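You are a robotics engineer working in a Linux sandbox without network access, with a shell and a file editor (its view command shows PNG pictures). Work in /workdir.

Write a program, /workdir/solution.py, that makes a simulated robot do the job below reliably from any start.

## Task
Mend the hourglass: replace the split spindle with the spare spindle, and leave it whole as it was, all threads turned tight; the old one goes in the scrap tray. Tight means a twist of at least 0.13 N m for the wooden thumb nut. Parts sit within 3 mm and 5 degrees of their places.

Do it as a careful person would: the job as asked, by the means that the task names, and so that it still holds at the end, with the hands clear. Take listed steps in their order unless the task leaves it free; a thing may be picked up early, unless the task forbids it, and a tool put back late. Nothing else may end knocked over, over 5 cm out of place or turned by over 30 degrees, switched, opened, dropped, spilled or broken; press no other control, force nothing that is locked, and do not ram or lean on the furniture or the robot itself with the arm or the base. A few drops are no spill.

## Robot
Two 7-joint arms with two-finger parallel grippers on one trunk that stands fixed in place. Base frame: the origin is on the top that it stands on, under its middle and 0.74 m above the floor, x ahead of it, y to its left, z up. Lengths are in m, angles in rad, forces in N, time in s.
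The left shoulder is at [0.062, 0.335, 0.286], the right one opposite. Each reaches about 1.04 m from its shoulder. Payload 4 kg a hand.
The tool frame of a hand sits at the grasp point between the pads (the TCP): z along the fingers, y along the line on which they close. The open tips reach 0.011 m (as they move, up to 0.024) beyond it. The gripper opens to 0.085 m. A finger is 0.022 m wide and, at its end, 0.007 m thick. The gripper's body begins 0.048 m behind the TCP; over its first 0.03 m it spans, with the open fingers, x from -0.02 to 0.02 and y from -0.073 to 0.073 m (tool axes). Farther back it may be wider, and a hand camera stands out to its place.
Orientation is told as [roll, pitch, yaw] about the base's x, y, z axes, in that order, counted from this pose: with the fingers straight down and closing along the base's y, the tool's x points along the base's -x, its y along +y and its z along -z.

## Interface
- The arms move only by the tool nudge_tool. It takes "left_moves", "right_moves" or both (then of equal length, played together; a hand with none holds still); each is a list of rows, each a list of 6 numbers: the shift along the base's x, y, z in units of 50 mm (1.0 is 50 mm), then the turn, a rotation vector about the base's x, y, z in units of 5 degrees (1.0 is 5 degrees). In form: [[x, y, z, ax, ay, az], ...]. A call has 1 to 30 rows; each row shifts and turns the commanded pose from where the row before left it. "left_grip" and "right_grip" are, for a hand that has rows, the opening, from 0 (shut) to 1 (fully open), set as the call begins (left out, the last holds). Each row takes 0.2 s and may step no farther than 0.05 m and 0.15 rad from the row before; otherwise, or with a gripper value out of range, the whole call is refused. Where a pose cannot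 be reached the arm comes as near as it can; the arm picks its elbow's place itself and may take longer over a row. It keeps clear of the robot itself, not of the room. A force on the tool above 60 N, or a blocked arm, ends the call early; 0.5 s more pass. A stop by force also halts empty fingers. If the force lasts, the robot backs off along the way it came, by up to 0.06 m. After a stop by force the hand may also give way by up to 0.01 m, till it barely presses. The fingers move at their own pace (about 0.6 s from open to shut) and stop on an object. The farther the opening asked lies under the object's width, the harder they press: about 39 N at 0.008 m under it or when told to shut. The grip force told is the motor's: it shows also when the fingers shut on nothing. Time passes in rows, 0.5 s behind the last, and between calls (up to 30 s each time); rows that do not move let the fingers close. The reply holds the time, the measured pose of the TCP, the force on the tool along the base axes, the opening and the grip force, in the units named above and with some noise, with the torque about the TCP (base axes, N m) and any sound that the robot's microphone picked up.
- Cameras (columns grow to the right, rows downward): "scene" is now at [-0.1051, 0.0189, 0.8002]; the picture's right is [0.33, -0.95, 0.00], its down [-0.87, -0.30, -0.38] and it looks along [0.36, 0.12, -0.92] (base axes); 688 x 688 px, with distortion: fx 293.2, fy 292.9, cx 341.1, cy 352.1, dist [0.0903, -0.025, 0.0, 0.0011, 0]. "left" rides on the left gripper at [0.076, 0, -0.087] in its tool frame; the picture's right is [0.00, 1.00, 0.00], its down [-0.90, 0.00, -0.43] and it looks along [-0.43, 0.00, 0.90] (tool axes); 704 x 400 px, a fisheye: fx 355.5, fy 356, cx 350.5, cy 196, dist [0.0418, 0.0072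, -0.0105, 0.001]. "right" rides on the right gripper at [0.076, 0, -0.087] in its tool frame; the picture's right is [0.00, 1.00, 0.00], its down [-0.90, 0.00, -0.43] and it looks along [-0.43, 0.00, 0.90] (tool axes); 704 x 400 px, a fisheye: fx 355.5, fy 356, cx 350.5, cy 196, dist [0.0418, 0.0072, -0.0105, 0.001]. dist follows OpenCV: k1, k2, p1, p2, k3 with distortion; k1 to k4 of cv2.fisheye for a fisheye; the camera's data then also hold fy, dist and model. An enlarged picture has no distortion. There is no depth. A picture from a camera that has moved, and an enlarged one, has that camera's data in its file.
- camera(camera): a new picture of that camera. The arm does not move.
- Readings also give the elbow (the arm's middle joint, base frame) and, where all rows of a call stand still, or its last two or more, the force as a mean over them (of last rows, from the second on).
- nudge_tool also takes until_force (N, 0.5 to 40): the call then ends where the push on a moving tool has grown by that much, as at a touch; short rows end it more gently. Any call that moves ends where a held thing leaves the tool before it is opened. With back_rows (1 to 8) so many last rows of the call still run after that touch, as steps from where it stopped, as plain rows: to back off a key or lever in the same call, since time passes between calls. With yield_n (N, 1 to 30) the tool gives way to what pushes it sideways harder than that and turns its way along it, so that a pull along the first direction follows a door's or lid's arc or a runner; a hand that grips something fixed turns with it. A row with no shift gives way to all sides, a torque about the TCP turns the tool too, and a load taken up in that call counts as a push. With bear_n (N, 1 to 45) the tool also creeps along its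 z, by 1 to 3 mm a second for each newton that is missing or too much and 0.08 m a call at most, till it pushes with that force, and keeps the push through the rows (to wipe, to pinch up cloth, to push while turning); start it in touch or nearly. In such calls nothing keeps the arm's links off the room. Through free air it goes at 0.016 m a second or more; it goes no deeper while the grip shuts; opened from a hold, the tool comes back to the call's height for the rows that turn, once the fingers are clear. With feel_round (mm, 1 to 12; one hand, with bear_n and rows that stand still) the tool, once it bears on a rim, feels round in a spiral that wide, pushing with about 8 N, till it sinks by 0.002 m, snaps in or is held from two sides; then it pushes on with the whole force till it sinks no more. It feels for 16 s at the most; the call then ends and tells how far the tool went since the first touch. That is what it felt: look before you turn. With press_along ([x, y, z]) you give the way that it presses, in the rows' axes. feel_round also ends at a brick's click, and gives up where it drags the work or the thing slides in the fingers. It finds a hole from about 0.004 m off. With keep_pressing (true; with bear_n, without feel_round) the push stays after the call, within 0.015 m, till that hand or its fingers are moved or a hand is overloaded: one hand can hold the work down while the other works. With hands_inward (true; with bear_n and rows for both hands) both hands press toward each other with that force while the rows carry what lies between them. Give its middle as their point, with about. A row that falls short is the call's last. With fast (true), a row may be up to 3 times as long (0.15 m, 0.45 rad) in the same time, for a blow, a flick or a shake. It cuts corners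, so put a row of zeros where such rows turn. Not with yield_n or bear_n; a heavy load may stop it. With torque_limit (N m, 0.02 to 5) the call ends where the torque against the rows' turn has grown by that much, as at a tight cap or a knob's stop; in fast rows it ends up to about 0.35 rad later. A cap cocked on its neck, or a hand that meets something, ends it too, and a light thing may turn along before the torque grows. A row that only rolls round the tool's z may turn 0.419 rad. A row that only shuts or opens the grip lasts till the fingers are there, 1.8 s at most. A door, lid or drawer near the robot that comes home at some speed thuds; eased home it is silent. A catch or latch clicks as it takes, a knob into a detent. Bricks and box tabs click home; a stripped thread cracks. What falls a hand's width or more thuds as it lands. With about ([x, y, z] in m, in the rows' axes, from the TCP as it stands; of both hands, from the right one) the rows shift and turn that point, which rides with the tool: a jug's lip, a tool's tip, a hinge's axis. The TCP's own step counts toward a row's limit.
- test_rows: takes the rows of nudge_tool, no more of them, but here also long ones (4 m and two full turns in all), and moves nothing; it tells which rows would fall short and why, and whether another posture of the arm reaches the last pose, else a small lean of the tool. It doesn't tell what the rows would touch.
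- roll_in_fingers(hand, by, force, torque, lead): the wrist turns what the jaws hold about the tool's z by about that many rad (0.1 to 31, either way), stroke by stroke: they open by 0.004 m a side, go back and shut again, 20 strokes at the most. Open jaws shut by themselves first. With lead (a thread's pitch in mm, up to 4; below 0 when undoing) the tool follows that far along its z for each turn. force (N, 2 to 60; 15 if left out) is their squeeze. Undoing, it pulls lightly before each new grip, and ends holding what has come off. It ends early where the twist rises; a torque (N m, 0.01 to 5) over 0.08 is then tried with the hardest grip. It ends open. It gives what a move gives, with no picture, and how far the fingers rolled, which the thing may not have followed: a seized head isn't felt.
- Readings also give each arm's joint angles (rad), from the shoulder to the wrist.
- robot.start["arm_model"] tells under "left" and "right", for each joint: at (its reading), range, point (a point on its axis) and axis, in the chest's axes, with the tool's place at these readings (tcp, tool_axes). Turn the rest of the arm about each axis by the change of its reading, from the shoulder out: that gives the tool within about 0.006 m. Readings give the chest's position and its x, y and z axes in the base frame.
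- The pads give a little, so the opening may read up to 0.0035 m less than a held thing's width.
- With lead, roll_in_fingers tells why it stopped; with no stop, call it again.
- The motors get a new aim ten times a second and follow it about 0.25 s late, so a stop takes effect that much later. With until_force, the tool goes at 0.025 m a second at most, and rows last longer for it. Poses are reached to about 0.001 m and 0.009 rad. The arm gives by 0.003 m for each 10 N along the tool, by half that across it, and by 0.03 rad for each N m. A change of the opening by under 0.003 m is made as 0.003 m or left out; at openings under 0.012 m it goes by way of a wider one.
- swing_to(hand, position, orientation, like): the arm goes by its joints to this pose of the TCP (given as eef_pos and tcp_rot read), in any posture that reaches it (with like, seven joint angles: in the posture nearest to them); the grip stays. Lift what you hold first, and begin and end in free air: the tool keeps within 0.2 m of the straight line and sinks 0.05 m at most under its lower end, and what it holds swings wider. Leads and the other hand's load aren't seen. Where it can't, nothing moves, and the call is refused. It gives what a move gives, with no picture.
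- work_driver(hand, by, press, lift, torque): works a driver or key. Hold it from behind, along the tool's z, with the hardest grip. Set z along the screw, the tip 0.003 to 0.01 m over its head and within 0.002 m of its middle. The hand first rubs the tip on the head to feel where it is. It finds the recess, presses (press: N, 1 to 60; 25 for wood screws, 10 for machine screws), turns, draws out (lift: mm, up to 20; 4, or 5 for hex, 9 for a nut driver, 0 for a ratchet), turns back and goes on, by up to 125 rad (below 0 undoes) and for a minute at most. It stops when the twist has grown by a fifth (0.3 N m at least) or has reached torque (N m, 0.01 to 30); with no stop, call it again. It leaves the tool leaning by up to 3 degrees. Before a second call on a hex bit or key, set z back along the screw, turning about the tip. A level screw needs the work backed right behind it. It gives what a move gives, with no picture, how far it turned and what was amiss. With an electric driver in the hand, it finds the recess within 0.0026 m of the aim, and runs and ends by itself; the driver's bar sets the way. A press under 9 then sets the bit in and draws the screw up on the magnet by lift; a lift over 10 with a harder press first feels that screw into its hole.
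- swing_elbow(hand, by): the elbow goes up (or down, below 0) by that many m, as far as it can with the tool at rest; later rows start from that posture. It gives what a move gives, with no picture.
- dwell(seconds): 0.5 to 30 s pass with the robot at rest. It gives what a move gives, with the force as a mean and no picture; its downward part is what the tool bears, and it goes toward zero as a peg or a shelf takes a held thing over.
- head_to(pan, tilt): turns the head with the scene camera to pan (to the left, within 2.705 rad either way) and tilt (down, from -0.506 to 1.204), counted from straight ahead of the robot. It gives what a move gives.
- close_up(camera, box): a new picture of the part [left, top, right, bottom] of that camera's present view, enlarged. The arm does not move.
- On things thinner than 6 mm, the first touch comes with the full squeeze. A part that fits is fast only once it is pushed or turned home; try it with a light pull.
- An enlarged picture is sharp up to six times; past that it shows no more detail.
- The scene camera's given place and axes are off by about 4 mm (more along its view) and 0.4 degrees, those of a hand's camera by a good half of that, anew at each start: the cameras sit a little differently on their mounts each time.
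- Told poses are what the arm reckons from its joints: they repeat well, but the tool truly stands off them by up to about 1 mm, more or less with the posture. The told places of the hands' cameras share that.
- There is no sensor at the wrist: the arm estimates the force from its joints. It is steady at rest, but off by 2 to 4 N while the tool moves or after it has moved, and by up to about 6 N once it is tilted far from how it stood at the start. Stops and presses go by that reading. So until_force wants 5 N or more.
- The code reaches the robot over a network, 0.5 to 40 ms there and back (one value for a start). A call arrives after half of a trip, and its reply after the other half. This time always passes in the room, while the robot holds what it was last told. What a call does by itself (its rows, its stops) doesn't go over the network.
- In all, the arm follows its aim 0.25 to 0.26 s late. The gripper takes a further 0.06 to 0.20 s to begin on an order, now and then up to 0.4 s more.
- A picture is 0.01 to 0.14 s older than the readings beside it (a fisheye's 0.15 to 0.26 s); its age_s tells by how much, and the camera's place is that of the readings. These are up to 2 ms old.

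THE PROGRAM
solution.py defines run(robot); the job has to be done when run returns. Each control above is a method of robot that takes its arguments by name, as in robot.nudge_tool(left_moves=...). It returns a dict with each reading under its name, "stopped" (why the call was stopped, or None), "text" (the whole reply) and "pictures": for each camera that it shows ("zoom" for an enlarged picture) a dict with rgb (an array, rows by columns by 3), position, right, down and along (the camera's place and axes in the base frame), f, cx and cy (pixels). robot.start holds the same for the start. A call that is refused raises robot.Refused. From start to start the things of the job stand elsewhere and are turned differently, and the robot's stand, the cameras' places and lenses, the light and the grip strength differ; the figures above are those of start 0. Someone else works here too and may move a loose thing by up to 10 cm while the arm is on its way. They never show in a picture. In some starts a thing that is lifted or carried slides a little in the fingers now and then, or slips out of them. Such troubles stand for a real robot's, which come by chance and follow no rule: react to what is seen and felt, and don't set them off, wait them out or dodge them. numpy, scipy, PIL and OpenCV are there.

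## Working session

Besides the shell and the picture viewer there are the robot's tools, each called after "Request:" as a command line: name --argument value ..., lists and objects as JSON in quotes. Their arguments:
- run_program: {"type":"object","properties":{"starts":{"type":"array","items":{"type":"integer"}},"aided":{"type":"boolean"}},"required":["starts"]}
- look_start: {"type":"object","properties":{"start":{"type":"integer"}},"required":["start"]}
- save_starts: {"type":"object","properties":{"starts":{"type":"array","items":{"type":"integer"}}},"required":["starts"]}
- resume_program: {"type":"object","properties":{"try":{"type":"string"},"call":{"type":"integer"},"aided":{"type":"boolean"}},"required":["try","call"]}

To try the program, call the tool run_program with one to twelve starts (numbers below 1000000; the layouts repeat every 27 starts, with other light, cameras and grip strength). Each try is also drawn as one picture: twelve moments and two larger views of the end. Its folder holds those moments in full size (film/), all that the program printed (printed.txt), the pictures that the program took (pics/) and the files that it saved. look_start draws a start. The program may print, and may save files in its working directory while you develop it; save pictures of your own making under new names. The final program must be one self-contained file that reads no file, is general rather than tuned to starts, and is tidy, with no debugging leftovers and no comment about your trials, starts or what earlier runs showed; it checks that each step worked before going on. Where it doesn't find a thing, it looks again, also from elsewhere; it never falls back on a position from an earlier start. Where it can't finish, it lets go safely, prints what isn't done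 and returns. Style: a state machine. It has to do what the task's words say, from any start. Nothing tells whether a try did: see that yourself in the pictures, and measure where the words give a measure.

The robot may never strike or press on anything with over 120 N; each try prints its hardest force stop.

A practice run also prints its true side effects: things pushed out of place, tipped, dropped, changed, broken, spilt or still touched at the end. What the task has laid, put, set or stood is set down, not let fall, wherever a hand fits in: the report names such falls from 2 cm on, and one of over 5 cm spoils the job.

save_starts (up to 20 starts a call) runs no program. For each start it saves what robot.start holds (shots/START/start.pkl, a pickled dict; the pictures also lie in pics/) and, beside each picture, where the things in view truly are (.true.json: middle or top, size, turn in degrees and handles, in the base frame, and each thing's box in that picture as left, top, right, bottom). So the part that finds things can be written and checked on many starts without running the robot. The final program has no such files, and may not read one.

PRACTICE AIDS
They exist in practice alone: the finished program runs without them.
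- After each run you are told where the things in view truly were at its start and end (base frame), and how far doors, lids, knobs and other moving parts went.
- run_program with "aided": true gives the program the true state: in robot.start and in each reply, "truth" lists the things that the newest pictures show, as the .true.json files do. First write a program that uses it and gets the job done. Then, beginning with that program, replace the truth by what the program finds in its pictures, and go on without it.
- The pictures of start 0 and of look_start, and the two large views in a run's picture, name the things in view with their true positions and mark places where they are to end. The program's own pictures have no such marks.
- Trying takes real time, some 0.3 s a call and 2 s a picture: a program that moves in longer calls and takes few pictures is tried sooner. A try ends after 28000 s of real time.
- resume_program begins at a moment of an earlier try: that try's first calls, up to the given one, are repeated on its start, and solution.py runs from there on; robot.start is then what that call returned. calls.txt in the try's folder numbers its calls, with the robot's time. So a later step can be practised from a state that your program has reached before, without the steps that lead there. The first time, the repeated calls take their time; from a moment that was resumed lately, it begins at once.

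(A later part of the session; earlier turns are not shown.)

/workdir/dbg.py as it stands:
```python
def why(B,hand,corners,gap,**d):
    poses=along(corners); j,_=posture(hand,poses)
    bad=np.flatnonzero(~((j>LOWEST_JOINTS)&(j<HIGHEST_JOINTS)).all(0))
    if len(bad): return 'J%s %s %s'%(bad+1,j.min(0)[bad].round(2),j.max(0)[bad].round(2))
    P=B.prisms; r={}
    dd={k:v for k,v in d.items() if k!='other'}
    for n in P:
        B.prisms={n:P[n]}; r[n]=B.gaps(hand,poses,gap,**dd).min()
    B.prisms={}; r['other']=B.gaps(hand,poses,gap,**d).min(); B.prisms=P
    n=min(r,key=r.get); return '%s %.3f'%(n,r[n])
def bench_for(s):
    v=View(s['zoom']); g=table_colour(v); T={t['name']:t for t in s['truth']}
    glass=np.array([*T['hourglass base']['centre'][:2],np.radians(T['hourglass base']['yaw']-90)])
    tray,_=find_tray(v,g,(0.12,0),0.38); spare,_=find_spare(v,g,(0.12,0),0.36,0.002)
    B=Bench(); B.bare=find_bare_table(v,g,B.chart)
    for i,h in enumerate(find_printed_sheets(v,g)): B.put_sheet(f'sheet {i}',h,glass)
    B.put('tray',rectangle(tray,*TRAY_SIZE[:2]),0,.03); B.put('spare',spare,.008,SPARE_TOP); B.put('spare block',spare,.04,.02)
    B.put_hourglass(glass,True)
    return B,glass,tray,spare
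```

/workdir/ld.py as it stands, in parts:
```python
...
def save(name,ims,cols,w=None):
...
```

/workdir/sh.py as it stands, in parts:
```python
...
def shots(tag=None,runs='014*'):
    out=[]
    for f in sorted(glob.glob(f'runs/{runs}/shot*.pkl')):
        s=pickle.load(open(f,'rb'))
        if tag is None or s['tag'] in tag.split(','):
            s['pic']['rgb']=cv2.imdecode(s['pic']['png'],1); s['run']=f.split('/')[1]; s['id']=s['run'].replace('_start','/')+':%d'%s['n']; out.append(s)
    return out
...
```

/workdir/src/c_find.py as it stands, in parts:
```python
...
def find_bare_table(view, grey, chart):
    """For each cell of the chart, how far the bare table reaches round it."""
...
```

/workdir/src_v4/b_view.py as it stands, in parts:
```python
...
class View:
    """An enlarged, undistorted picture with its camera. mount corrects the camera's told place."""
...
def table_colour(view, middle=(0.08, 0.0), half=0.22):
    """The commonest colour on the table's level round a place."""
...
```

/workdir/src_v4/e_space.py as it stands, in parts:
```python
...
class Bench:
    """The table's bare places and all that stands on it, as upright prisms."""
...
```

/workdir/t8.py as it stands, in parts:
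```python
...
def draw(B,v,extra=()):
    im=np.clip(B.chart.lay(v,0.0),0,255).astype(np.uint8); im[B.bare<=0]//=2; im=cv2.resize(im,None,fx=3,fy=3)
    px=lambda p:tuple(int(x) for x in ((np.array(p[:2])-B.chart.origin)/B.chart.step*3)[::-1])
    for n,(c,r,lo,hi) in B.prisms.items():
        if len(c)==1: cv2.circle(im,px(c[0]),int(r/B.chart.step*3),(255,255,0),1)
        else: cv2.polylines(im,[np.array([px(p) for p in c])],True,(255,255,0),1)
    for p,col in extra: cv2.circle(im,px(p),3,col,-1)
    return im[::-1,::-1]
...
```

```bash
cd /workdir; sed -n 1,350p src/h_job*
```

```text
# ---------------------------------------------------------------- the job

class State(enum.Enum):
    SURVEY = "find the things"
    CALIBRATE = "measure the hourglass"
    STEADY = "steady the hourglass"
    LET_GO = "let go of the hourglass"
    UNSCREW = "take a nut off"
    LIFT_TOP = "take the top off"
    PULL_SPLIT = "take the split spindle off"
    SCRAP = "lay the split spindle in the tray"
    FIT_SPARE = "fit the spare spindle"
    FREE_TOP = "move the top to where a hand can get at it"
    FIT_TOP = "put the top back"
    FREE_NUT = "move a nut to where a hand can get at it"
    SET_NUT = "set a nut on its rod"
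    SCREW_ON = "screw a nut tight"
    TURN_BACK = "turn the hourglass back to how it stood"
    INSPECT = "check the hourglass"
    RECOVER = "withdraw the hands"
    GIVE_UP = "let go of everything"
    DONE = "done"


STEPS = [State.CALIBRATE, *[State.UNSCREW] * 3, State.LIFT_TOP, State.PULL_SPLIT, State.SCRAP, State.FIT_SPARE,
         State.FIT_TOP, *[State.SET_NUT] * 3, *[State.SCREW_ON] * 3, State.TURN_BACK, State.INSPECT]
MOST_TROUBLES, MOST_STATES = 10, 120
TIGHT_TORQUE = 0.2
LAST_TURNS = 0.5            # of a nut, made while feeling for its seat


class Job:
    """A state machine: each state is a method that returns the next state, or raises Trouble."""

    def __init__(self, robot):
        self.robot = robot
        self.arms = {hand: Arm(robot, hand) for hand in SIDE}
        self.bench = Bench()
        self.todo = list(STEPS)
        self.overviews = []
        self.head_error = np.zeros(3)
        self.glass = None           # the hourglass's pose
        self.home = None            # the pose in which it belongs
        self.tray = None
        self.spare = None
        self.top = None             # the top's pose while it lies on the table
        self.parked = {}            # for each rod whose nut is on the table, the nut's place
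        self.slack = {}             # for each nut that is back on its rod but not tight, the turns that it lacks
        self.split = None           # the rod of the split spindle
        self.hold = None            # the plan by which a hand steadies the hourglass

    def run(self, state=State.SURVEY):
        troubles = 0
        for count in itertools.count():
            if state is State.DONE:
                return
            if troubles > MOST_TROUBLES or count > MOST_STATES:
                state = State.GIVE_UP
            try:
                state = getattr(self, state.name.lower())()
            except Exception as trouble:
                print(f"Could not {state.value}: {trouble}.")
                troubles += 1
                state = State.DONE if state is State.GIVE_UP else State.RECOVER

    def next_state(self):
        """The first step that is left to do, or the taking or leaving of the hold that it calls for."""
        if not self.todo:
            return State.DONE
        nuts = self.nuts_to_turn()
        if self.hold and not self.hold["nuts"] & nuts:
            return State.LET_GO
        return State.STEADY if nuts and not self.hold else self.todo[0]

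    def tick_off(self):
        self.todo.pop(0)

    def nuts_on(self):
        """For each rod that bears its nut, the height of the nut's foot."""
        return {k: PLATE_TOP + THREAD_PITCH * self.slack.get(k, 0) for k in range(3) if k not in self.parked}

    def nuts_to_turn(self):
        return set({State.UNSCREW: self.nuts_on(), State.SCREW_ON: self.slack}.get(self.todo[0], ()))

    def other_arm(self, arm):
        return self.arms[other_hand(arm.hand)]

    def choose(self, planner, *details):
        """Plans a step for either hand; returns the better placed arm and its plan, with the other arm at rest."""
        plan = best_of(planner(self.bench, hand, self.glass, *details) for hand in SIDE)
        if plan is None:
            raise NoRoom("neither hand has room for it")
        self.arms[other_hand(plan["hand"])].rest()
        return self.arms[plan["hand"]], plan

    # ---- finding the things

    def survey(self):
        for arm in sorted(self.arms.values(), key=lambda arm: -SIDE[arm.hand] * arm.point()[1]):
            arm.rest()
        self.overviews = []
        if State.CALIBRATE in self.todo:
            self.glass = self.find("the hourglass", 0.3, find_hourglass, np.array([0.15, 0, 0]), 0.33, 0.002)
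        else:
            view = self.overview(0)
            pose, score = find_hourglass(view, table_colour(view), self.glass, 0.2, 0.0015, self.nuts_on())
            if score > 0.3:
                self.notice_move(pose)
        self.map_bench()
        return self.next_state()

    def overview(self, index):
        """A picture of the table: the first three are from the head, turned each time, and two are from the hands."""
        if index == len(self.overviews) and index < 3:
            self.robot.head_to(pan=(0.0, 0.6, -0.6)[index], tilt=1.2)
            whole = View(self.robot.camera(camera="scene")["pictures"]["scene"])
            corners = whole.project([(x, y, 0) for x in (-0.25, 0.52) for y in (-0.39, 0.39)])
            corners = np.clip(corners, 0, whole.rgb.shape[1::-1])
            box = [int(v) for v in (*corners.min(0), *corners.max(0))]
            self.overviews.append(View(self.robot.close_up(camera="scene", box=box)["pictures"]["zoom"]))
            self.overviews[-1].place += self.head_error
        elif index == len(self.overviews):
            arm = list(self.arms.values())[index - 3]
            place = (0.2, 0.12 * SIDE[arm.hand])
            arm.travel(upright(place, 0.5, within_stops(arm.hand, place, 0.0)), None)
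            self.overviews.append(arm.look(at(place, 0), 0.4))
            arm.rest()
        return self.overviews[index]

    def search(self, least_score, finder, *details):
        """What a finder makes of the first overview in which it scores well enough; None if it does in none."""
        for index in range(5):
            view = self.overview(index)
            found, score = finder(view, table_colour(view), *details)
            if score > least_score:
                return found
        return None

    def find(self, name, *details):
        found = self.search(*details)
        if found is None:
            raise Trouble(f"{name} is not seen")
        return found

    def map_bench(self):
        view, bench = self.overview(0), self.bench
        grey = table_colour(view)
        bench.bare = np.maximum(bench.bare, find_bare_table(view, grey, bench.chart))
        bench.remove("sheet")
        for k, corners in enumerate(find_printed_sheets(view, grey)):
            bench.put_sheet(f"sheet {k}", corners, self.glass)
        self.place_hourglass(self.glass)
        self.place_tray(self.find("the scrap tray", 0.5, find_tray, (0.12, 0), 0.38))
        if State.FIT_SPARE in self.todo:
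            self.spare = self.find("the spare spindle", 0.2, find_spare, (0.12, 0), 0.36, 0.002)
            bench.put("spare", self.spare, 0.009, SPARE_TOP)
            bench.put("spare block", self.spare, 0.04, 0.02)
        if self.top is not None and (place := self.search(0.5, find_lying_top, self.top, self.glass)) is not None:
            self.place_top(np.array([*place, self.top[2]]))
        for k, spot in self.parked.items():
            others = [(self.glass, 0.07, NUT_MIDDLE), (self.spare, 0.02, SPARE_TOP)] \
                + [(other, 0.015, 0.0) for j, other in self.parked.items() if j != k]
            if (place := self.search(0.25, find_lying_nut, spot, others)) is not None:
                self.place_nut(k, place)

    def notice_move(self, pose):
        """Whether someone has moved the hourglass, to this pose; if so, that is where it now belongs."""
        if np.linalg.norm(pose[:2] - self.glass[:2]) < 0.015:
            return False
        self.home += pose - self.glass
        self.place_hourglass(pose)
        return True

    def place_hourglass(self, pose):
        self.glass = pose
        self.bench.put_hourglass(pose, self.top is None)

    def place_tray(self, pose):
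        self.tray = pose
        self.bench.put("tray", rectangle(pose, *TRAY_SIZE[:2]), 0.0, TRAY_SIZE[2])

    def place_top(self, pose):
        self.top = pose
        self.bench.put("top", pose[:2], PLATE_RADIUS, 0.031)

    def place_nut(self, k, place):
        self.parked[k] = place[:2]
        self.bench.put(f"nut {k}", place[:2], 0.022, 0.022)

    def calibrate(self):
        rough = self.glass
        for arm in self.arms.values():
            self.calibrate_camera(arm)
            arm.rest()
        self.home = self.glass.copy()
        if np.linalg.norm(self.glass[:2] - rough[:2]) < 0.02:
            self.head_error += at(self.glass - rough, 0)
            self.overviews[0].place += at(self.glass - rough, 0)
            self.map_bench()
        self.tick_off()
        return self.next_state()

    def calibrate_camera(self, arm):
        """Looks at the nuts from several sides, to learn both the hourglass's pose and the camera's mount."""
        low, high = self.roll_range_over(arm, LOOK_HEIGHT)
        rolls = (low + high) / 2 + np.array([-1, 0, 1]) * min(2.0, (high - low) / 2)
        arm.travel(upright(self.glass, 0.285, rolls[0]), OPEN)
        views = [arm.look(at(self.glass, NUT_MIDDLE), 0.13)]
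        colours = self.bench.chart.lay(views[0], 0.0)[self.bench.bare > 0.015]
        arm.grey = np.median(colours[colours.min(1) > 0], axis=0)
        pose, score = find_hourglass(views[0], arm.grey, self.glass, 0.09, 0.001)
        if score < 0.3:
            raise Trouble("the hourglass is not where it was")
        for roll in rolls:
            arm.reach(upright(pose, LOOK_HEIGHT, roll))
            views.append(arm.look(at(pose, NUT_MIDDLE), 0.08))
        pose, mount, share = fit_mount(views, arm.grey, pose)
        if share < 0.45:
            raise Trouble("the pictures of the nuts do not agree")
        arm.mount = mount
        self.place_hourglass(pose)

    def roll_range_over(self, arm, z):
        return self.bench.roll_range(arm.hand, self.glass, z, OPEN, other=self.other_arm(arm).aim, ignore=["hourglass"])

    def see_hourglass(self, arm, roll):
        """Measures the hourglass's pose from above, if need be from other sides and higher up; returns the picture."""
        nuts = self.nuts_on()
        for z, half, aside in ((LOOK_HEIGHT, 0.085, 0), (0.33, 0.2, 0), (LOOK_HEIGHT, 0.085, 1.0), (0.33, 0.2, 1.6)):
            low, high = self.roll_range_over(arm, z)
            arm.travel(upright(self.glass, z, np.clip(roll + np.copysign(aside, low + high - 2 * roll), low, high)), OPEN)
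            view = arm.look(at(self.glass, ROD_TOP), half)
            pose, score = find_hourglass(view, arm.grey, self.glass, half, half / 125, nuts)
            if score > 0.3 and self.notice_move(pose):
                raise Trouble("the hourglass has been moved")
            pose, shares = match_outlines(view, lambda pose: rod_parts(pose, nuts), pose, [0.004, 0.004, 0.06])
            if score > 0.3 and shares.mean() > 0.35 and z == LOOK_HEIGHT:
                turned = abs(pose[2] - self.glass[2])
                self.place_hourglass(pose)
                if turned > 0.2:
                    raise Trouble("the hourglass has turned")
                return view
        raise Trouble("the hourglass is not seen")

    @staticmethod
    def see_nut(arm, foot):
        """Where the nut stands that is expected with its foot at this point."""
        for view in arm.looks(foot + 0.011 * UP, 0.05):
            chart = Chart(foot, 0.022, 0.0007)
            marks = nut_marks(view, arm.grey, chart, foot[2])
            place, cell = chart.peak(marks)
            place, shares = match_outlines(view, lambda place: [(NUT, at(place, foot[2]))], place, [0.007] * 2)
            if marks[cell] > 0.25 and shares[0] > 0.4:
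                return at(place, foot[2])
        raise Trouble("the nut is not where it was")

    def see_tray(self, arm):
        """Measures the tray's pose from above; returns the picture."""
        for view in arm.looks(at(self.tray, 0.015), 0.14):
            pose, share = find_tray(view, arm.grey, self.tray, 0.2)
            if share > 0.5:
                self.place_tray(pose)
                return view
        raise Trouble("the tray is not where it was")

    def see_spare(self, arm):
        for view in arm.looks(at(self.spare, SPARE_TOP - 0.01), 0.05):
            place, score = find_spare(view, arm.grey, self.spare, 0.03, 0.001)
            place, shares = match_outlines(view, head_parts, place, [0.009] * 2)
            if score > 0.25 and shares.mean() > 0.55:
                return place
        raise Trouble("the spare is not where it was")

    def see_lying_top(self, arm, holes=0.5):
        """The pose of the top on the table; this share of its holes' outlines has to show."""
        def sights(pose):
            return [(view, *part) for part in top_parts(pose, z) + hole_parts(pose, z)]

        z = PLATE_THICKNESS
        for view in arm.looks(at(self.top, z), 0.08):
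            place, _ = match_outlines(view, lambda place: top_parts(place, z), self.top[:2], [0.014] * 2)
            for guess in self.top[2] + np.radians([0, 15, -15, 30, -30, 45, -45, 60]):
                angle, _ = match_outlines(view, lambda angle: hole_parts([*place, *angle], z), [guess], [0.15])
                pose, shares = fit_outlines(sights, [*place, *angle], [0.002, 0.002, 0.03])
                if shares[:2].mean() > 0.45 and shares[2:].mean() >= holes:
                    return pose
        raise Trouble("the top is not where it was")

    def see_part_and_rod(self, arm, shape, length, k):
        """In one picture: the end of rod k and, in the tool frame, the foot of the part that is held over it."""
        rod = rod_places(self.glass, ROD_TOP)[k]
        for view in arm.looks(rod + 0.02 * UP, 0.05):
            chart, foot = Chart(rod, 0.012, 0.0005), arm.point((0, 0, length))
            marks = rod_marks(view, arm.grey, chart)
            end, cell = chart.peak(marks)
            end, end_shares = match_outlines(view, lambda place: [(ROD_END, at(place, ROD_TOP))], end, [0.003] * 2)
            place, shares = match_outlines(view, lambda place: [(shape, at(place, foot[2]))], foot[:2], [0.009] * 2)
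            if marks[cell] > 0.35 and min(end_shares[0], shares[0]) > 0.4:
                return end, (at(place, foot[2]) - arm.point()) @ arm.axes()
        raise Trouble("the part and its rod are not both seen")

    # ---- holding and turning the hourglass

    def steady(self):
        plan = plan_hold(self.bench, self.glass, self.home[2], self.nuts_to_turn(), self.todo[0] is State.UNSCREW)
        if plan is None:
            raise Trouble("no hand can get at a spindle")
        if abs(plan["spin"]) > 0.1:
            self.turn_hourglass(plan["spin"])
            return State.STEADY
        helper, worker = self.arms[plan["hand"]], self.arms[other_hand(plan["hand"])]
        worker.rest()
        helper.rise()
        helper.swing(plan["path"][0])
        helper.reach(plan["path"][1], grip=SPINDLE_CLEAR)
        rod = rod_places(self.glass, 0)[plan["rod"]]
        self.see_hourglass(worker, middle_roll(worker.hand, self.glass))
        plan["path"] = [moved(pose, rod_places(self.glass, 0)[plan["rod"]] - rod) for pose in plan["path"]]
        self.hold = plan
        helper.reach(plan["path"][2])
        if helper.glide(plan["path"][3], step=0.005, force=8):
            raise Trouble("the steadying hand met something")
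        helper.grip(SHUT)
        helper.check_grip(SPINDLE_WIDTH)
        return self.next_state()

    def let_go(self):
        helper, path = self.arms[self.hold["hand"]], self.hold["path"]
        self.other_arm(helper).rest()
        helper.grip(SPINDLE_CLEAR)
        helper.glide(path[2], step=0.01)
        self.hold = None
        helper.glide(path[1], path[0])
        helper.rest()
        return self.next_state()

    def turn_hourglass(self, angle):
        """Turns the hourglass on its feet, by the knob, and steers it toward its place meanwhile."""
        arm, plan = self.choose(plan_turning, angle)
        self.see_hourglass(arm, plan["grip"][5])
        arm.travel(upright(self.glass, LOOK_HEIGHT, plan["grip"][5]), KNOB_CLEAR)
        arm.pick(self.glass, plan["grip"][2], KNOB_WIDTH)
        most = 0.005 * abs(plan["angle"])
        shift = np.clip((self.home - self.glass)[:2], -most, most)
        arm.glide(moved(arm.aim, at(shift, 0), plan["angle"]))
        self.place_hourglass(self.glass + [*shift, plan["angle"]])
        arm.grip(KNOB_CLEAR)
        arm.reach(raised(arm.aim, LOOK_HEIGHT))
```

```bash
cd /workdir; sed -n 351,700p src/h_job*
```

```text
        self.see_hourglass(arm, arm.aim[5])

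    def turn_back(self):
        angle = wrap(self.home[2] - self.glass[2])
        if abs(angle) > 0.06:
            self.turn_hourglass(angle)
        else:
            self.tick_off()
        return self.next_state()

    # ---- taking apart

    def nut_work(self):
        """The free arm, a rod whose nut it is to turn, that rod's place and the ends of the wrist's stroke there."""
        arm, k = self.arms[other_hand(self.hold["hand"])], min(self.hold["nuts"] & self.nuts_to_turn())
        rod = rod_places(self.glass, PLATE_TOP)[k]
        return arm, k, rod, *stroke_range(self.bench, arm.hand, rod, self.other_arm(arm).aim)

    def unscrew(self):
        arm, k, rod, low, high = self.nut_work()
        plan = plan_parking(self.bench, arm.hand, upright(rod, LOOK_HEIGHT, high), 0.024, NUT_GRIP, NUT_LOAD,
                            self.other_arm(arm).aim)
        if plan is None:
            raise Trouble("there is no place for the nut")
        arm.travel(upright(rod, LOOK_HEIGHT, low), NUT_CLEAR)
        arm.pick(self.see_nut(arm, rod), PLATE_TOP + NUT_GRIP, NUT_WIDTH)
        seat = arm.aim
        for turns in np.arange(1, 60) * (high - low) / TAU:
            risen = moved(seat, min(turns, THREAD_TURNS) * THREAD_PITCH * UP)
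            arm.twist(moved(risen, roll=high - low), SHUT)
            arm.check_grip(NUT_WIDTH)
            if turns > THREAD_TURNS + 0.8:
                if arm.pull_up(0.014, 0.002):
                    break
                arm.glide(moved(risen, roll=high - low))
            if turns > 2 * THREAD_TURNS:
                raise Trouble("the nut does not come off")
            arm.twist(risen, NUT_CLEAR)
        arm.way_back = [*plan["route"][1:], plan["end"]]
        self.place_nut(k, plan["end"])
        self.tick_off()
        arm.set_down()
        arm.reach(raised(arm.aim, NUT_LOOK_HEIGHT))
        self.place_nut(k, self.see_nut(arm, at(self.parked[k], 0.0)))
        return self.next_state()

    def lift_top(self):
        arm, plan = self.choose(plan_lifting)
        grip, place = plan["grip"], plan["end"]
        self.see_hourglass(arm, grip[5])
        arm.travel(upright(self.glass, LOOK_HEIGHT, grip[5]), KNOB_CLEAR)
        arm.pick(self.glass, grip[2], KNOB_WIDTH)
        if not arm.pull_up(0.03, 0.002):
            arm.glide(raised(arm.aim, grip[2]), step=0.003)
            raise Trouble("the top sticks")
        arm.check_grip(KNOB_WIDTH)
        arm.way_back = [*plan["route"][1:], place]
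        self.place_top(np.array([*place[:2], self.glass[2] + place[5] - grip[5]]))
        self.place_hourglass(self.glass)
        self.tick_off()
        arm.set_down()
        arm.reach(raised(arm.aim, TOP_LOOK_HEIGHT))
        return self.next_state()

    def see_split(self):
        """Which rod bears the grey, split spindle."""
        arm = min(self.arms.values(), key=lambda arm: np.linalg.norm(arm.aim[:2] - self.glass[:2]))
        self.other_arm(arm).rest()
        for aside in (0, 1.0, -1.0, 2.0):
            view = self.see_hourglass(arm, middle_roll(arm.hand, self.glass) + aside)
            k, margin = find_split(view, arm.grey, self.glass)
            if margin > 0.12:
                return k
        raise Trouble("no spindle looks split")

    def pull_split(self):
        if self.split is None:
            self.split = self.see_split()
        arm, plan = self.choose(plan_pulling, self.split, self.tray)
        self.see_hourglass(arm, plan["grip"][5])
        rod = rod_places(self.glass, 0)[self.split]
        arm.travel(upright(rod, LOOK_HEIGHT, plan["grip"][5]), SPINDLE_CLEAR)
        arm.pick(rod, plan["grip"][2], SPINDLE_WIDTH, SPINDLE_LIGHT)
        if not arm.pull_up(SPINDLE_CARRY_HEIGHT - arm.aim[2], 0.005):
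            arm.glide(raised(arm.aim, plan["grip"][2]), step=0.005, force=8)
            raise Trouble("the split spindle sticks")
        arm.check_grip(SPINDLE_WIDTH)
        self.tick_off()
        return self.next_state()

    def scrap(self):
        arm = min(self.arms.values(), key=lambda arm: np.linalg.norm(arm.aim[:2] - self.tray[:2]) - arm.is_holding())
        if arm.is_holding():
            plan = plan_laying(self.bench, arm.hand, arm.aim, self.tray)
            if plan is None:
                raise Trouble("there is no way to the tray")
            arm.reach(*plan["route"], plan["descent"][0])
            planned = self.tray
            self.see_tray(arm)
            shift = at(self.tray - planned, 0)
            if np.linalg.norm(shift) > 0.012 or abs(wrap(self.tray[2] - planned[2], TAU / 2)) > 0.15:
                return State.SCRAP
            self.lay_down(arm, plan, shift)
        outlook, _ = self.bench.grip_at(arm.hand, over_tray(arm.hand, self.tray), TRAY_LOOK_HEIGHT, OPEN, arm.aim[5],
                                        other=self.other_arm(arm).aim)
        arm.travel(outlook, OPEN)
        if tray_filling(self.see_tray(arm), arm.grey, self.tray) < 0.05:
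            raise Trouble("the split spindle is not in the tray")
        self.tick_off()
        return self.next_state()

    @staticmethod
    def lay_down(arm, plan, shift):
        arm.reach(*[moved(pose, shift) for pose in plan["descent"]])
        for pose in plan["laying"]:
            arm.follow(between(arm.aim, moved(pose, shift), 0.004, 0.03))
        arm.grip(SPINDLE_CLEAR)
        arm.glide(raised(arm.aim, 0.16))

    # ---- putting together

    @staticmethod
    def slip_on(arm, length, depth, sight, roll=None):
        """Lowers a held part till the rod is this deep in it; after a miss it looks again and tries a little aside.

        length is how far the part reaches beyond the TCP. sight(length) tells the place to aim for, which is also
        returned, and, in the tool frame, the part's point that belongs there.
        """
        for aside in ((0, 0), (0, 0), (0.0015, 0), (-0.0015, 0), (0, 0.0015), (0, -0.0015)):
            arm.reach(raised(arm.aim, ROD_TOP + length + 0.037))
            target, tip = sight(length)
            arm.line_up(target, ROD_TOP + length + 0.005, tip + [*aside, 0], roll)
            arm.feel_down(ROD_TOP + length - depth - 0.005)
            if arm.point()[2] < ROD_TOP + length - depth:
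                return target
            length = max(length, arm.point()[2] - ROD_TOP)
        raise Trouble("the part does not go on")

    def fit_spare(self):
        arm, plan = self.choose(plan_fetching, self.split, self.spare)
        arm.travel(raised(plan["grip"], SPARE_TOP + 0.045), NUT_CLEAR)
        self.spare = self.see_spare(arm)
        arm.pick(self.spare, plan["grip"][2], SPINDLE_WIDTH)
        arm.carry(plan["route"])
        rod = self.slip_on(arm, SPINDLE_LENGTH + SPARE_GRIP, 0.008,
                           lambda length: self.see_part_and_rod(arm, SPINDLE_FOOT, length, self.split))
        if arm.glide(upright(rod, plan["seat"][2] + 0.016, arm.aim[5]), step=0.005, force=10) \
                or not arm.feel_down(plan["seat"][2] - 0.009):
            raise Trouble("the spare does not go down to the base")
        arm.way_back = None
        self.bench.remove("spare")
        self.bench.put("block", self.spare, 0.04, 0.02)
        self.tick_off()
        arm.grip(SPINDLE_CLEAR)
        arm.glide(raised(arm.aim, LOOK_HEIGHT), step=0.015)
        return self.next_state()

    @staticmethod
    def shift_part(arm, plan, width, sight):
        """Takes a part to a better place with a slanted hand. sight() tells how far it lies from where expected."""
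        arm.travel(moved(plan["grip"], 0.035 * UP), NUT_CLEAR)
        grip = moved(plan["grip"], at(sight(), 0))
        arm.pick(grip, grip[2], width)
        arm.carry(plan["route"])
        arm.way_back = [plan["route"][-1], plan["end"]]
        arm.set_down()
        arm.rise()

    def free_top(self):
        arm, plan = self.choose(plan_freeing, "top", at(self.top, PLATE_THICKNESS), PLATE_RADIUS,
                                lambda hand, shift: plan_capping(self.bench, hand, self.glass, self.top + shift))
        self.shift_part(arm, plan, KNOB_WIDTH, lambda: self.see_lying_top(arm, holes=0.0) - self.top)
        self.place_top(self.top + plan["shift"])
        return State.FIT_TOP

    def fit_top(self):
        try:
            arm, plan = self.choose(plan_capping, self.top)
        except NoRoom:
            return State.FREE_TOP
        self.see_hourglass(arm, plan["seat"][5])
        arm.travel(raised(plan["grip"], TOP_LOOK_HEIGHT), OPEN)
        planned = self.top
        self.place_top(self.see_lying_top(arm))
        if abs(self.top[2] - planned[2]) > 0.2:
            return State.FIT_TOP
        arm.grip(KNOB_CLEAR)
        arm.pick(self.top, plan["grip"][2], KNOB_WIDTH)
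        tip = arm.in_fingers(at(self.top, 0.0))
        roll = plan["seat"][5] + wrap(arm.pose()[5] + self.glass[2] - self.top[2] - plan["seat"][5], TAU / 3)
        arm.carry([*plan["route"][:-1], upright(self.glass, CARRY_HEIGHT, roll)])
        self.slip_on(arm, PLATE_THICKNESS + KNOB_GRIP, 0.012, lambda length: (self.glass, tip), roll)
        if not arm.feel_down(plan["seat"][2] - 0.009) or arm.point()[2] > plan["seat"][2] + 0.008:
            raise Trouble("the top does not go down on the spindles")
        arm.way_back = self.top = None
        self.bench.remove("top")
        self.place_hourglass(self.glass)
        self.tick_off()
        arm.grip(KNOB_CLEAR)
        arm.reach(raised(arm.aim, LOOK_HEIGHT))
        self.see_hourglass(arm, arm.aim[5])
        return self.next_state()

    def free_nut(self):
        k = min(self.parked)
        foot = at(self.parked[k], 0.0)
        arm, plan = self.choose(plan_freeing, f"nut {k}", foot, 0.014,
                                lambda hand, shift: plan_setting(self.bench, hand, self.glass, k, foot + shift))
        self.shift_part(arm, plan, NUT_WIDTH, lambda: self.see_nut(arm, foot) - foot)
        self.place_nut(k, foot + plan["shift"])
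        return State.SET_NUT

    def set_nut(self):
        k = min(self.parked)
        try:
            arm, plan = self.choose(plan_setting, k, self.parked[k])
        except NoRoom:
            return State.FREE_NUT
        arm.travel(raised(plan["grip"], NUT_LOOK_HEIGHT), NUT_CLEAR)
        self.place_nut(k, self.see_nut(arm, at(self.parked[k], 0.0)))
        arm.pick(self.parked[k], NUT_GRIP, NUT_WIDTH)
        arm.carry(plan["route"])
        self.slip_on(arm, NUT_GRIP, 0.002, lambda length: self.see_part_and_rod(arm, NUT, length, k))
        arm.way_back = None
        self.bench.remove(f"nut {k}")
        del self.parked[k]
        self.slack[k] = THREAD_TURNS
        self.tick_off()
        arm.grip(NUT_CLEAR)
        arm.reach(raised(arm.aim, LOOK_HEIGHT))
        self.see_nut(arm, rod_places(self.glass, self.nuts_on()[k])[k])
        return self.next_state()

    def screw_on(self):
        arm, k, rod, low, high = self.nut_work()
        arm.travel(upright(rod, LOOK_HEIGHT, high), NUT_CLEAR)
        foot = self.see_nut(arm, at(rod, self.nuts_on()[k]))
        arm.line_up(foot, foot[2] + NUT_GRIP)
        seat, free_turns = raised(arm.aim, PLATE_TOP + NUT_GRIP), self.slack[k] - LAST_TURNS
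        strokes = int(np.ceil(free_turns * TAU / (high - low) - 0.01))
        for _ in range(strokes):
            self.slack[k] -= free_turns / strokes
            sunk = moved(seat, self.slack[k] * THREAD_PITCH * UP)
            arm.twist(moved(sunk, roll=-free_turns * TAU / strokes), NUT_LIGHT)
            arm.check_grip(NUT_WIDTH)
            arm.twist(sunk, NUT_CLEAR)
        self.tighten(arm, seat, min(high - low, 4.5))
        del self.slack[k]
        self.tick_off()
        arm.reach(raised(arm.aim, LOOK_HEIGHT))
        return self.next_state()

    def tighten(self, arm, seat, angle):
        """Turns the nut to its seat, then on till firm fingers slip on it, and checks that it resists.

        The slip limits the twist, to about 0.25 N m. Where the seat is not felt, the nut gets a new run-up.
        """
        for _ in range(10):
            if self.roll_to_seat(arm, seat, angle):
                arm.grip(NUT_FIRM)
                arm.check_grip(NUT_WIDTH)
                arm.glide(moved(arm.aim, roll=-0.7))
                arm.twist(moved(arm.aim, roll=0.7), NUT_CLEAR)
                if self.roll_to_seat(arm, seat, 0.7):
                    return
            arm.twist(moved(arm.aim, roll=-0.8), NUT_CLEAR)
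            arm.grip(SHUT)
            arm.check_grip(NUT_WIDTH)
            arm.glide(moved(arm.aim, roll=0.8))
            arm.grip(NUT_CLEAR)
        raise Trouble("the nut does not get tight")

    def roll_to_seat(self, arm, seat, angle):
        """Turns the nut on by this angle at the most; returns whether the twist rose to the tightening torque."""
        reply = self.robot.roll_in_fingers(hand=arm.hand, by=angle, torque=TIGHT_TORQUE, lead=THREAD_PITCH * 1000)
        arm.reply = reply
        arm.aim = arm.pose()
        arm.twist(upright(arm.aim, seat[2], seat[5]), NUT_CLEAR)
        return "rose to the torque" in reply["text"]

    def inspect(self):
        """Checks that the top and the three nuts sit at their heights."""
        arm = min(self.arms.values(), key=lambda arm: np.linalg.norm(arm.aim[:2] - self.glass[:2]))
        self.other_arm(arm).rest()
        view = self.see_hourglass(arm, arm.aim[5])
        heights, shares = fit_heights(view, self.glass)
        loose = {k for k in range(3) if heights[k] > 0.0025 or shares[k] < 0.3}
        if loose:
            self.slack = dict.fromkeys(loose, LAST_TURNS)
            self.todo[:0] = [State.SCREW_ON] * len(loose) + [State.TURN_BACK]
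            raise Trouble("a nut does not sit down on the top")
        arm.rest()
        self.tick_off()
        print("The hourglass is mended.")
        return State.DONE

    # ---- when a step fails

    def recover(self):
        """Puts back what is carried and takes both hands away, so that the table can be looked at anew."""
        for arm in self.arms.values():
            if self.hold and self.hold["hand"] == arm.hand:
                continue
            arm.follow([arm.aim])
            if arm.way_back and arm.is_holding():
                arm.set_down()
            elif arm.is_holding() and self.todo[0] is not State.SCRAP:
                arm.grip(arm.gap() + 0.014)
            arm.way_back = None
            arm.rise()
        if self.hold:
            self.let_go()
        return State.SURVEY

    def give_up(self):
        print("Not done: " + "; ".join(step.value for step in self.todo) + ".")
        self.recover()
        for arm in self.arms.values():
            if arm.is_holding():
                for spot in self.bench.spots(0.07, arm.aim)[:40]:
                    plan = plan_laying(self.bench, arm.hand, arm.aim, np.array([*spot, 0.0]))
                    if plan:
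                        arm.reach(*plan["route"])
                        self.lay_down(arm, plan, -0.003 * UP)
                        break
            arm.rest()
        return State.DONE


def run(robot):
    Job(robot).run()
```

```bash
cd /workdir; cat dev.py | head -120; cat lg.sh; cat sh.py; cat t8.py; ls runs/020_start114 | head -80
```

```text
# ================================================================ development only
import pickle as _pk, time as _tm, traceback as _tb
MOST_TROUBLES=6
class Logged:
    def __init__(s, r):
        s.r=r; s.start=r.start; s.Refused=r.Refused; s.n=0; s.truth=r.start.get('truth') or []; s.f=open('log.txt','a'); s.pics=[]; s.tag=''; s.t=r.start['time_s']; s.job=None; s.prev={}
    def note(s,*a): print(*a,file=s.f,flush=True)
    def changes(s):
        o=[]; cnt={}
        for t in s.truth:
            i=cnt[t['name']]=cnt.get(t['name'],0)+1; key=(t['name'],i)
            v=(tuple(t.get('centre',t.get('top'))),t['yaw'],t.get('tilt'))
            if s.prev.get(key)!=v and t['name']!='hourglass leaflet':
                nm=t['name'].replace('hourglass ','').replace('wooden thumb ','').replace(' spindle','')
                o.append('%s%d(%s y%d t%s)'%(nm,i,','.join('%d'%round(x*1000) for x in v[0]),v[1],v[2]))
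            s.prev[key]=v
        return ' '.join(o)
    def __getattr__(s,name):
        fn=getattr(s.r,name)
        def call(**k):
            try: r=fn(**k)
            except s.Refused as e: s.note(s.n,name,'REFUSED',e); s.n+=1; raise
            s.n+=1
            if r.get('truth'): s.truth=r['truth']
            h=k.get('hand') or ('left' if 'left_moves' in k else 'right' if 'right_moves' in k else None)
            s.t=r.get('time_s',s.t); o=f"{s.n} t{s.t:.0f} {name[:5]}"
            if h and h+'_eef_pos' in r:
                o+=f" {h[0]} n{len(k.get(h+'_moves',[]))} {np.round(np.array(r[h+'_eef_pos'])*1000,1).tolist()} r{np.round(np.degrees(r[h+'_tcp_rot']),1).tolist()} F{r[h+'_ft_force']} Tz{r[h+'_wrist_torque'][2]} g{r[h+'_finger_gap']*1000:.1f}/{r[h+'_gripper_force']:.0f} J3 {r[h+'_joint angles'][2]:.1f}"
                o+=''.join(f' {a}={b}' for a,b in k.items() if a in('until_force','torque_limit'))
            ex=[l for l in r['text'].split('\n') if l and not l.startswith(('left','right','chest','head ','time','truth'))] if name not in('camera','close_up') else []
            s.note(o,('STOP '+r['stopped']) if r.get('stopped') else '',str(ex)[:300] if ex else '','|',s.changes())
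            if name=='close_up':
                a=s.job.arms.get(k['camera']); p=r['pictures']['zoom']
                s.pics.append(dict(n=s.n,tag=s.tag,cam=k['camera'],pic={**{q:v for q,v in p.items() if q!='rgb'},'png':cv2.imencode('.png',p['rgb'])[1]},truth=s.truth,glass=None if s.job.glass is None else s.job.glass.copy(),parked=dict(s.job.parked),top=s.job.top,spare=s.job.spare,tray=s.job.tray,
                    **({} if a is None else dict(mount=a.mount.copy(),grey=a.grey,place=a.point(),rot=a.read('tcp_rot'),gap=a.gap()))))
                _pk.dump(s.pics[-1],open('shot%03d.pkl'%s.n,'wb')); s.pics.pop()
            return r
        return call
def _fmt(r):
    if isinstance(r,tuple): return ' '.join(_fmt(x) for x in r)
    return str(np.round(np.array(r,float)*1000,1).tolist()) if isinstance(r,np.ndarray) else '' if isinstance(r,View) else str(r)
_L=[None]
def _traced(name):
    fn=getattr(Job,name); static=isinstance(Job.__dict__[name],staticmethod)
    def f(*a,**k):
        L=_L[0]; old=L.tag; L.tag=name
        try: r=fn(*a,**k)
        finally: L.tag=old
        L.note(f'  > {name}',_fmt(r),_fmt(L.job.glass) if name in('see_hourglass','calibrate_camera') else _fmt(L.job.tray) if name=='see_tray' else ''); return r
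    setattr(Job,name,staticmethod(f) if static else f)
def _scored(name):
    fn=globals()[name]
    def f(*a,**k):
        r=fn(*a,**k); v=r[-1] if isinstance(r,tuple) else r
        if not _deep[0]: _L[0].note('    ~',name,np.round(v,2),_fmt(r[0]) if name.startswith(('find','fit_h')) else '')
        return r
    def g(*a,**k):
        _deep[0]+=1
        try: return f2(*a,**k)
        finally: _deep[0]-=1
    f2=fn
    fn=g
    globals()[name]=f
_deep=[0]
for _n in 'find_hourglass find_tray find_spare find_split find_lying_top find_lying_nut tray_filling match_outlines fit_outlines fit_mount fit_heights'.split(): _scored(_n)
_lu=Arm.line_up
def _line_up(self,target,z,tip=(0,0,0),roll=None):
    _lu(self,target,z,tip,roll); self.robot.note('  > line_up miss',np.round((self.point(tip)[:2]-target[:2])*1000,2),'tip',np.round(np.array(tip)*1000,1),'aim off',np.round((self.point()-self.aim[:3])*1000,1))
Arm.line_up=_line_up
def _dump(job,state):
    d={k:v for k,v in job.__dict__.items() if k not in('robot','arms','bench','overviews')}
    d['todo']=[t.name for t in job.todo]
    _pk.dump(dict(job=d,bench={k:v for k,v in job.bench.__dict__.items() if k!='chart'},state=state.name,n=job.robot.n,
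        arms={h:{k:v for k,v in a.__dict__.items() if k not in('robot','reply')} for h,a in job.arms.items()}),open('ck%03d_%s.pkl'%(job.robot.n,state.name),'wb'))
def _staged(name):
    fn=getattr(Job,name)
    def f(self):
        if name=='fit_spare' and MIDSURVEY and not self.__dict__.get('mid'): self.mid=True; return State.SURVEY
        self.robot.note('==',name,self.robot.n,'t%.0f'%self.robot.t); self.robot.tag=name
        if name not in ('survey','calibrate'): _dump(self,State[name.upper()])
        try: return fn(self)
        except Exception as e:
            self.robot.note('!!',name,e if isinstance(e,Trouble) else _tb.format_exc()); raise
    setattr(Job,name,f)
def run(robot):
    if not _L[0]:
        for n in dir(Job):
            if n.startswith(('see_','calibrate_')): _traced(n)
        for st in State:
            if hasattr(Job,st.name.lower()): _staged(st.name.lower())
    L=_L[0]=Logged(robot); job=L.job=Job(L); t0=_tm.time(); state=State.SURVEY
    if RESUME:
        d=_pk.load(open(RESUME,'rb')); job.__dict__.update(d['job']); job.todo=[State[t] for t in job.todo]; job.bench.__dict__.update(d['bench']); L.n=d['n']; state=State[d['state']]
        first=_pk.load(open(RESUME.rsplit('/',1)[0]+'/lens.pkl','rb')); L.start={**robot.start,'pictures':first}
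        for h,a in job.arms.items(): a.__dict__.update(d['arms'][h])
    _pk.dump({h:L.start['pictures'][h] for h in SIDE},open('lens.pkl','wb'))
    job.run(state)
    print('end t%.0f w%.0f n%d'%(L.t,_tm.time()-t0,L.n))
#!/bin/bash
# lg.sh run_dir first last [width]
awk -v a=$2 -v b=$3 '{ if ($1 ~ /^[0-9]+$/) n=$1; if (n>=a && n<=b) print }' runs/$1/log.txt | grep -v " close  " | sed -E 's/ nudge / /; s/J3 -?0\.[0-3] //; s/  +/ /g; s/, /,/g; s/sand glass1\([^)]*\) ?//; s/STOP stopped in row ([0-9]+) \([a-z ]+\): the (force|torque)[^|]*/STOP\1 \2 /; s/ t[0-9]+ / /; s/scrap tray1\([^)]*\) ?//; s/until_force/uf/; s/torque_limit/tl/; s/ \| $//; s/r\[-?0\.[0-3],-?0\.[0-3],/r[/' | cut -c1-${4:-200}
import pickle,glob,re,numpy as np,cv2
from ld import save
def shots(tag=None,runs='014*'):
    out=[]
    for f in sorted(glob.glob(f'runs/{runs}/shot*.pkl')):
        s=pickle.load(open(f,'rb'))
        if tag is None or s['tag'] in tag.split(','):
            s['pic']['rgb']=cv2.imdecode(s['pic']['png'],1); s['run']=f.split('/')[1]; s['id']=s['run'].replace('_start','/')+':%d'%s['n']; out.append(s)
    return out
def label(im,t):
    im=np.ascontiguousarray(im).copy(); k=im.shape[1]/500; cv2.putText(im,t,(4,int(22*k)),0,.7*k,(0,0,255),max(1,int(2*k))); return im
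def T(s,name): return [t for t in s['truth'] if t['name']==name]
import glob,sys,pickle
exec(''.join(open(f).read() for f in sorted(glob.glob('src/[a-f]_*.py'))))
from ld import *
exec(open('dbg.py').read())
def load(f):
    d=pickle.load(open(f,'rb')); B=Bench(); B.__dict__.update(d['bench']); return d,B
def draw(B,v,extra=()):
    im=np.clip(B.chart.lay(v,0.0),0,255).astype(np.uint8); im[B.bare<=0]//=2; im=cv2.resize(im,None,fx=3,fy=3)
    px=lambda p:tuple(int(x) for x in ((np.array(p[:2])-B.chart.origin)/B.chart.step*3)[::-1])
    for n,(c,r,lo,hi) in B.prisms.items():
        if len(c)==1: cv2.circle(im,px(c[0]),int(r/B.chart.step*3),(255,255,0),1)
        else: cv2.polylines(im,[np.array([px(p) for p in c])],True,(255,255,0),1)
    for p,col in extra: cv2.circle(im,px(p),3,col,-1)
    return im[::-1,::-1]
if __name__=='__main__':
    d,B=load('/tmp/mock/23/ck047_UNSCREW.pkl'); J=d['job']; h=other_hand(J['hold']['hand']); other=J['hold']['path'][-1]; print(J['hold'],J['parked'])
    k=min(J['hold']['nuts']-set(J['parked'])); rod=rod_places(J['glass'],0)[k]; lo,hi=stroke_range(B,h,rod,other); start=upright(rod,LOOK_HEIGHT,hi); print(lo,hi,middle_roll(h,rod))
    ex=[(other,(0,0,255)),(other[:3]-.3*tool_axes(other)[:,2],(0,0,255))]
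    import collections; C=collections.Counter()
    for spot in B.spots(.026,start):
        end,room=B.grip_at(h,spot,NUT_GRIP,KNOB_CLEAR,start[5],other=other); ex.append((spot,(0,255,0) if room>.006 else (255,0,0)))
        if room>.006: p=carry_path(start,end,CARRY_HEIGHT); C[why(B,h,p[1:3],KNOB_WIDTH,other=other,load=NUT_LOAD)[:18]]+=1
    print(C); save('pics/a.png',[draw(B,View(layouts()[23]['zoom']),ex)],1)
calls.txt
ck035_STEADY.pkl
ck044_UNSCREW.pkl
ck082_RECOVER.pkl
ck084_LET_GO.pkl
ck108_STEADY.pkl
ck122_STEADY.pkl
ck132_UNSCREW.pkl
ck192_UNSCREW.pkl
ck224_RECOVER.pkl
ck227_RECOVER.pkl
ck230_RECOVER.pkl
ck233_RECOVER.pkl
ck236_RECOVER.pkl
ck241_LET_GO.pkl
ck265_LIFT_TOP.pkl
ck276_GIVE_UP.pkl
ck276_RECOVER.pkl
film
film.png
lens.pkl
log.txt
pics
printed.txt
shot005.pkl
shot009.pkl
shot012.pkl
shot015.pkl
shot018.pkl
shot024.pkl
shot027.pkl
shot030.pkl
shot033.pkl
shot041.pkl
shot049.pkl
shot076.pkl
shot079.pkl
shot082.pkl
shot092.pkl
shot095.pkl
shot098.pkl
shot102.pkl
shot107.pkl
shot112.pkl
shot122.pkl
shot129.pkl
shot139.pkl
shot192.pkl
shot197.pkl
shot249.pkl
shot252.pkl
shot255.pkl
shot259.pkl
shot264.pkl
shot269.pkl
solution.py
```

```bash
cd /workdir; ./lg.sh 020_start114 60 100 260 | head -90
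```

```text
60 l n30 [218.0,-173.3,191.4] r[-44.7] F[-0.4,-1.5,-1.2] Tz0.05 g34.0/0
61 l n30 [217.5,-173.5,192.0] r[-100.6] F[0.3,-2.8,-0.7] Tz-0.02 g21.6/40 J3 1.2 | nut1(218,-174,176 y124 t0) nut2(159,-230,173 y44 t0)
62 l n30 [217.4,-173.4,191.6] r[-44.4] F[-0.3,0.1,-0.1] Tz0.05 g34.0/0 | cherry2(160,-231,87 y44 t0) nut2(159,-231,173 y44 t0)
63 l n30 [217.5,-173.6,192.2] r[-100.4] F[1.0,-1.0,-1.5] Tz-0.05 g20.9/41 J3 1.2 | cherry2(159,-231,87 y44 t0) nut1(218,-174,177 y64 t0) nut2(159,-230,173 y44 t0)
64 l n30 [217.1,-172.6,192.3] r[-44.6] F[1.6,-0.1,0.5] Tz-0.05 g33.7/0 | cherry2(160,-231,87 y44 t0) nut1(218,-174,177 y63 t0) nut2(160,-231,173 y44 t0)
65 l n30 [217.3,-172.9,193.4] r[-100.8] F[0.9,0.4,-1.3] Tz0.04 g21.2/41 J3 1.2 | cherry2(159,-231,87 y44 t0) nut1(218,-174,178 y7 t0) nut2(159,-231,173 y44 t0) nut3(237,-253,173 y44 t0)
66 l n30 [218.2,-172.9,193.3] r[-44.5] F[-0.4,-1.1,-1.2] Tz-0.01 g34.0/0 | cherry2(160,-231,87 y44 t0) nut2(160,-231,173 y44 t0) nut3(238,-253,173 y44 t0)
67 l n30 [217.5,-173.1,193.6] r[-100.7] F[2.6,-1.2,-0.9] Tz-0.05 g20.9/41 J3 1.2 | nut1(218,-174,178 y-49 t0) nut2(160,-230,173 y44 t0)
68 l n30 [217.4,-173.0,193.7] r[-44.7] F[0.1,-1.0,-0.8] Tz0.01 g33.7/0
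69 l n30 [217.5,-173.2,193.7] r[-100.4] F[0.9,-1.5,-0.8] Tz-0.04 g21.2/41 J3 1.2 | cherry2(160,-230,87 y44 t0) nut1(218,-174,178 y-105 t0)
70 l n8 [217.5,-173.3,207.5] r[-100.6] F[0.4,0.9,-2.2] Tz-0.03 g21.2/41 J3 1.2 uf=12 | nut1(218,-174,191 y-105 t0)
71 l n15 [293.8,-113.9,42.1] r[-98.9] F[-0.8,-0.6,0.1] Tz-0.02 g21.2/40 J3 1.0 | nut1(294,-115,26 y-104 t0)
72 l n25 [293.7,-114.6,26.9] r[-98.9] F[0.9,-0.3,1.4] Tz0.05 g21.2/41 J3 1.0 uf=5 STOP18 force | top1(205,-219,162 y44 t0) nut1(294,-115,11 y-104 t0)
73 l n2 [293.7,-114.7,26.8] r[-98.9] F[0.8,-0.7,1.1] Tz0.05 g35.3/0 J3 1.0 | nut1(301,-115,7 y-101 t39)
74 l n3 [293.3,-114.0,62.1] r[-98.9] F[0.0,-0.4,-2.3] Tz-0.08 g35.3/0 J3 1.1 ['heard: thud,thud'] | nut1(259,-86,-699 y-92 t18)
75 l n1 [293.4,-113.9,61.7] r[-98.9] F[0.1,-0.3,-2.4] Tz-0.11 g35.3/0 J3 1.1 | nut1(221,-38,-729 y-121 t121)
 ~ match_outlines [0.08] 
77 l n2 [292.7,-124.2,74.0] r[-98.9] F[-0.8,0.1,0.2] Tz-0.01 g35.3/0 J3 1.1 | nut1(227,-27,-729 y69 t88)
78 l n1 [292.6,-124.1,73.9] r[-98.9] F[-0.7,0.1,0.2] Tz-0.01 g35.3/0 J3 1.1 | nut1(226,-27,-729 y119 t87)
 ~ match_outlines [0.08] 
80 l n2 [295.5,-106.2,91.9] r[-98.9] F[-0.4,-1.5,-1.6] Tz-0.07 g35.3/0 J3 1.1
81 l n1 [295.2,-106.3,91.8] r[-98.9] F[-0.4,-1.5,-1.7] Tz-0.06 g35.3/0 J3 1.1
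 ~ match_outlines [0.12] 
!! unscrew the nut is not where it was
== recover 82 t262
83 l n1 [295.2,-106.3,91.8] r[-98.9] F[-0.4,-1.5,-1.6] Tz-0.06 g35.3/0 J3 1.1
84 l n10 [294.9,-106.0,350.7] r[-98.9] F[0.4,-0.5,-0.7] Tz-0.11 g35.3/0 J3 1.3
== let_go 84 t265
85 swing l n0 [329.5,400.0,450.0] r[91.3] F[0.4,-0.5,-0.3] Tz-0.1 g35.3/0
86 r n2 [242.7,-260.3,82.9] r[0.0,-52.1,122.8] F[-1.7,-2.1,1.0] Tz-0.23 g28.4/0
87 r n5 [256.1,-281.8,102.4] r[0.0,-52.0,122.8] F[-2.2,0.6,0.1] Tz-0.24 g28.4/0
88 r n12 [280.0,-318.6,349.9] r[0.0,-52.0,122.8] F[-1.4,-1.1,0.6] Tz-0.27 g28.4/0
89 swing r n0 [330.3,-399.6,450.2] r[-91.0] F[-1.6,0.3,0.2] Tz-0.1 g28.4/0
== survey 89 t290
90 head_
91 camer
 ~ find_hourglass 0.23 [204.4,-218.8,-828.0]
 ~ find_tray 0.99 [185.5,-21.5,1466.1]
 ~ find_spare 0.58 [102.0,-190.0]
 ~ find_lying_nut -0.0 [294.0,-114.0]
93 head_
94 camer
 ~ find_lying_nut 0.0 [294.0,-114.0]
96 head_
97 camer
 ~ find_lying_nut 0.0 [294.0,-114.0]
99 swing l n0 [199.8,120.0,499.6] r[179.9] F[1.5,-1.5,-1.1] Tz-0.02 g35.3/0
100 l n4 [199.9,120.0,499.6] r[179.9] F[1.6,-1.4,-1.1] Tz-0.01 g35.3/0
```

```bash
cd /workdir; export OMP_NUM_THREADS=1; cat > t20.py <<'E'
from t8 import *
from sh import shots
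S=[s for s in shots(None,'020_start114') if s['cam']=='scene']
print([s['n'] for s in S])
v=View(S[0]['pic']); g=table_colour(v); B=Bench(); B.bare=find_bare_table(v,g,B.chart); print(g)
save('pics/a.png',[S[0]['pic']['rgb'],draw(B,v)],2)
E
python3 t20.py; cat ld.py
```

```text
[5, 92, 95, 98, 249, 252, 255]
[187.3262  198.33487 201.65126]
import pickle,glob,numpy as np,cv2,re
def surveys():
    out={}
    for f in sorted(glob.glob('runs/01[12]_start*/survey.pkl')):
        out[int(re.search(r'start(\d+)',f).group(1))]=pickle.load(open(f,'rb'))
    return out
def save(name,ims,cols,w=None):
    ims=[np.asarray(i) if np.asarray(i).ndim==3 else np.dstack([i]*3) for i in ims]
    ims=[i.astype(np.uint8) for i in ims]
    if w: ims=[cv2.resize(i,(w,int(round(w*i.shape[0]/i.shape[1]))),interpolation=cv2.INTER_AREA) for i in ims]
    H=max(i.shape[0] for i in ims);W=max(i.shape[1] for i in ims)
    rows=(len(ims)+cols-1)//cols
    o=np.zeros((rows*H,cols*W,3),np.uint8)
    for k,i in enumerate(ims): o[k//cols*H:k//cols*H+i.shape[0],k%cols*W:k%cols*W+i.shape[1]]=i
    cv2.imwrite(name,o[...,::-1])
def layouts():
    S=surveys(); out={k%27:s for k,s in S.items()}; any_=S[29]
    for f in sorted(glob.glob('runs/0[1-9][0-9]_start*/shot00[3-9].pkl')):
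        k=int(re.search(r'start(\d+)',f).group(1))%27
        if k in out: continue
        s=pickle.load(open(f,'rb'))
        if s['cam']!='scene' or not s['truth']: continue
        s['pic']['rgb']=cv2.imdecode(s['pic']['png'],1); out[k]=dict(zoom=s['pic'],truth=s['truth'],scene=any_['scene'],views=any_['views'])
    return out
```

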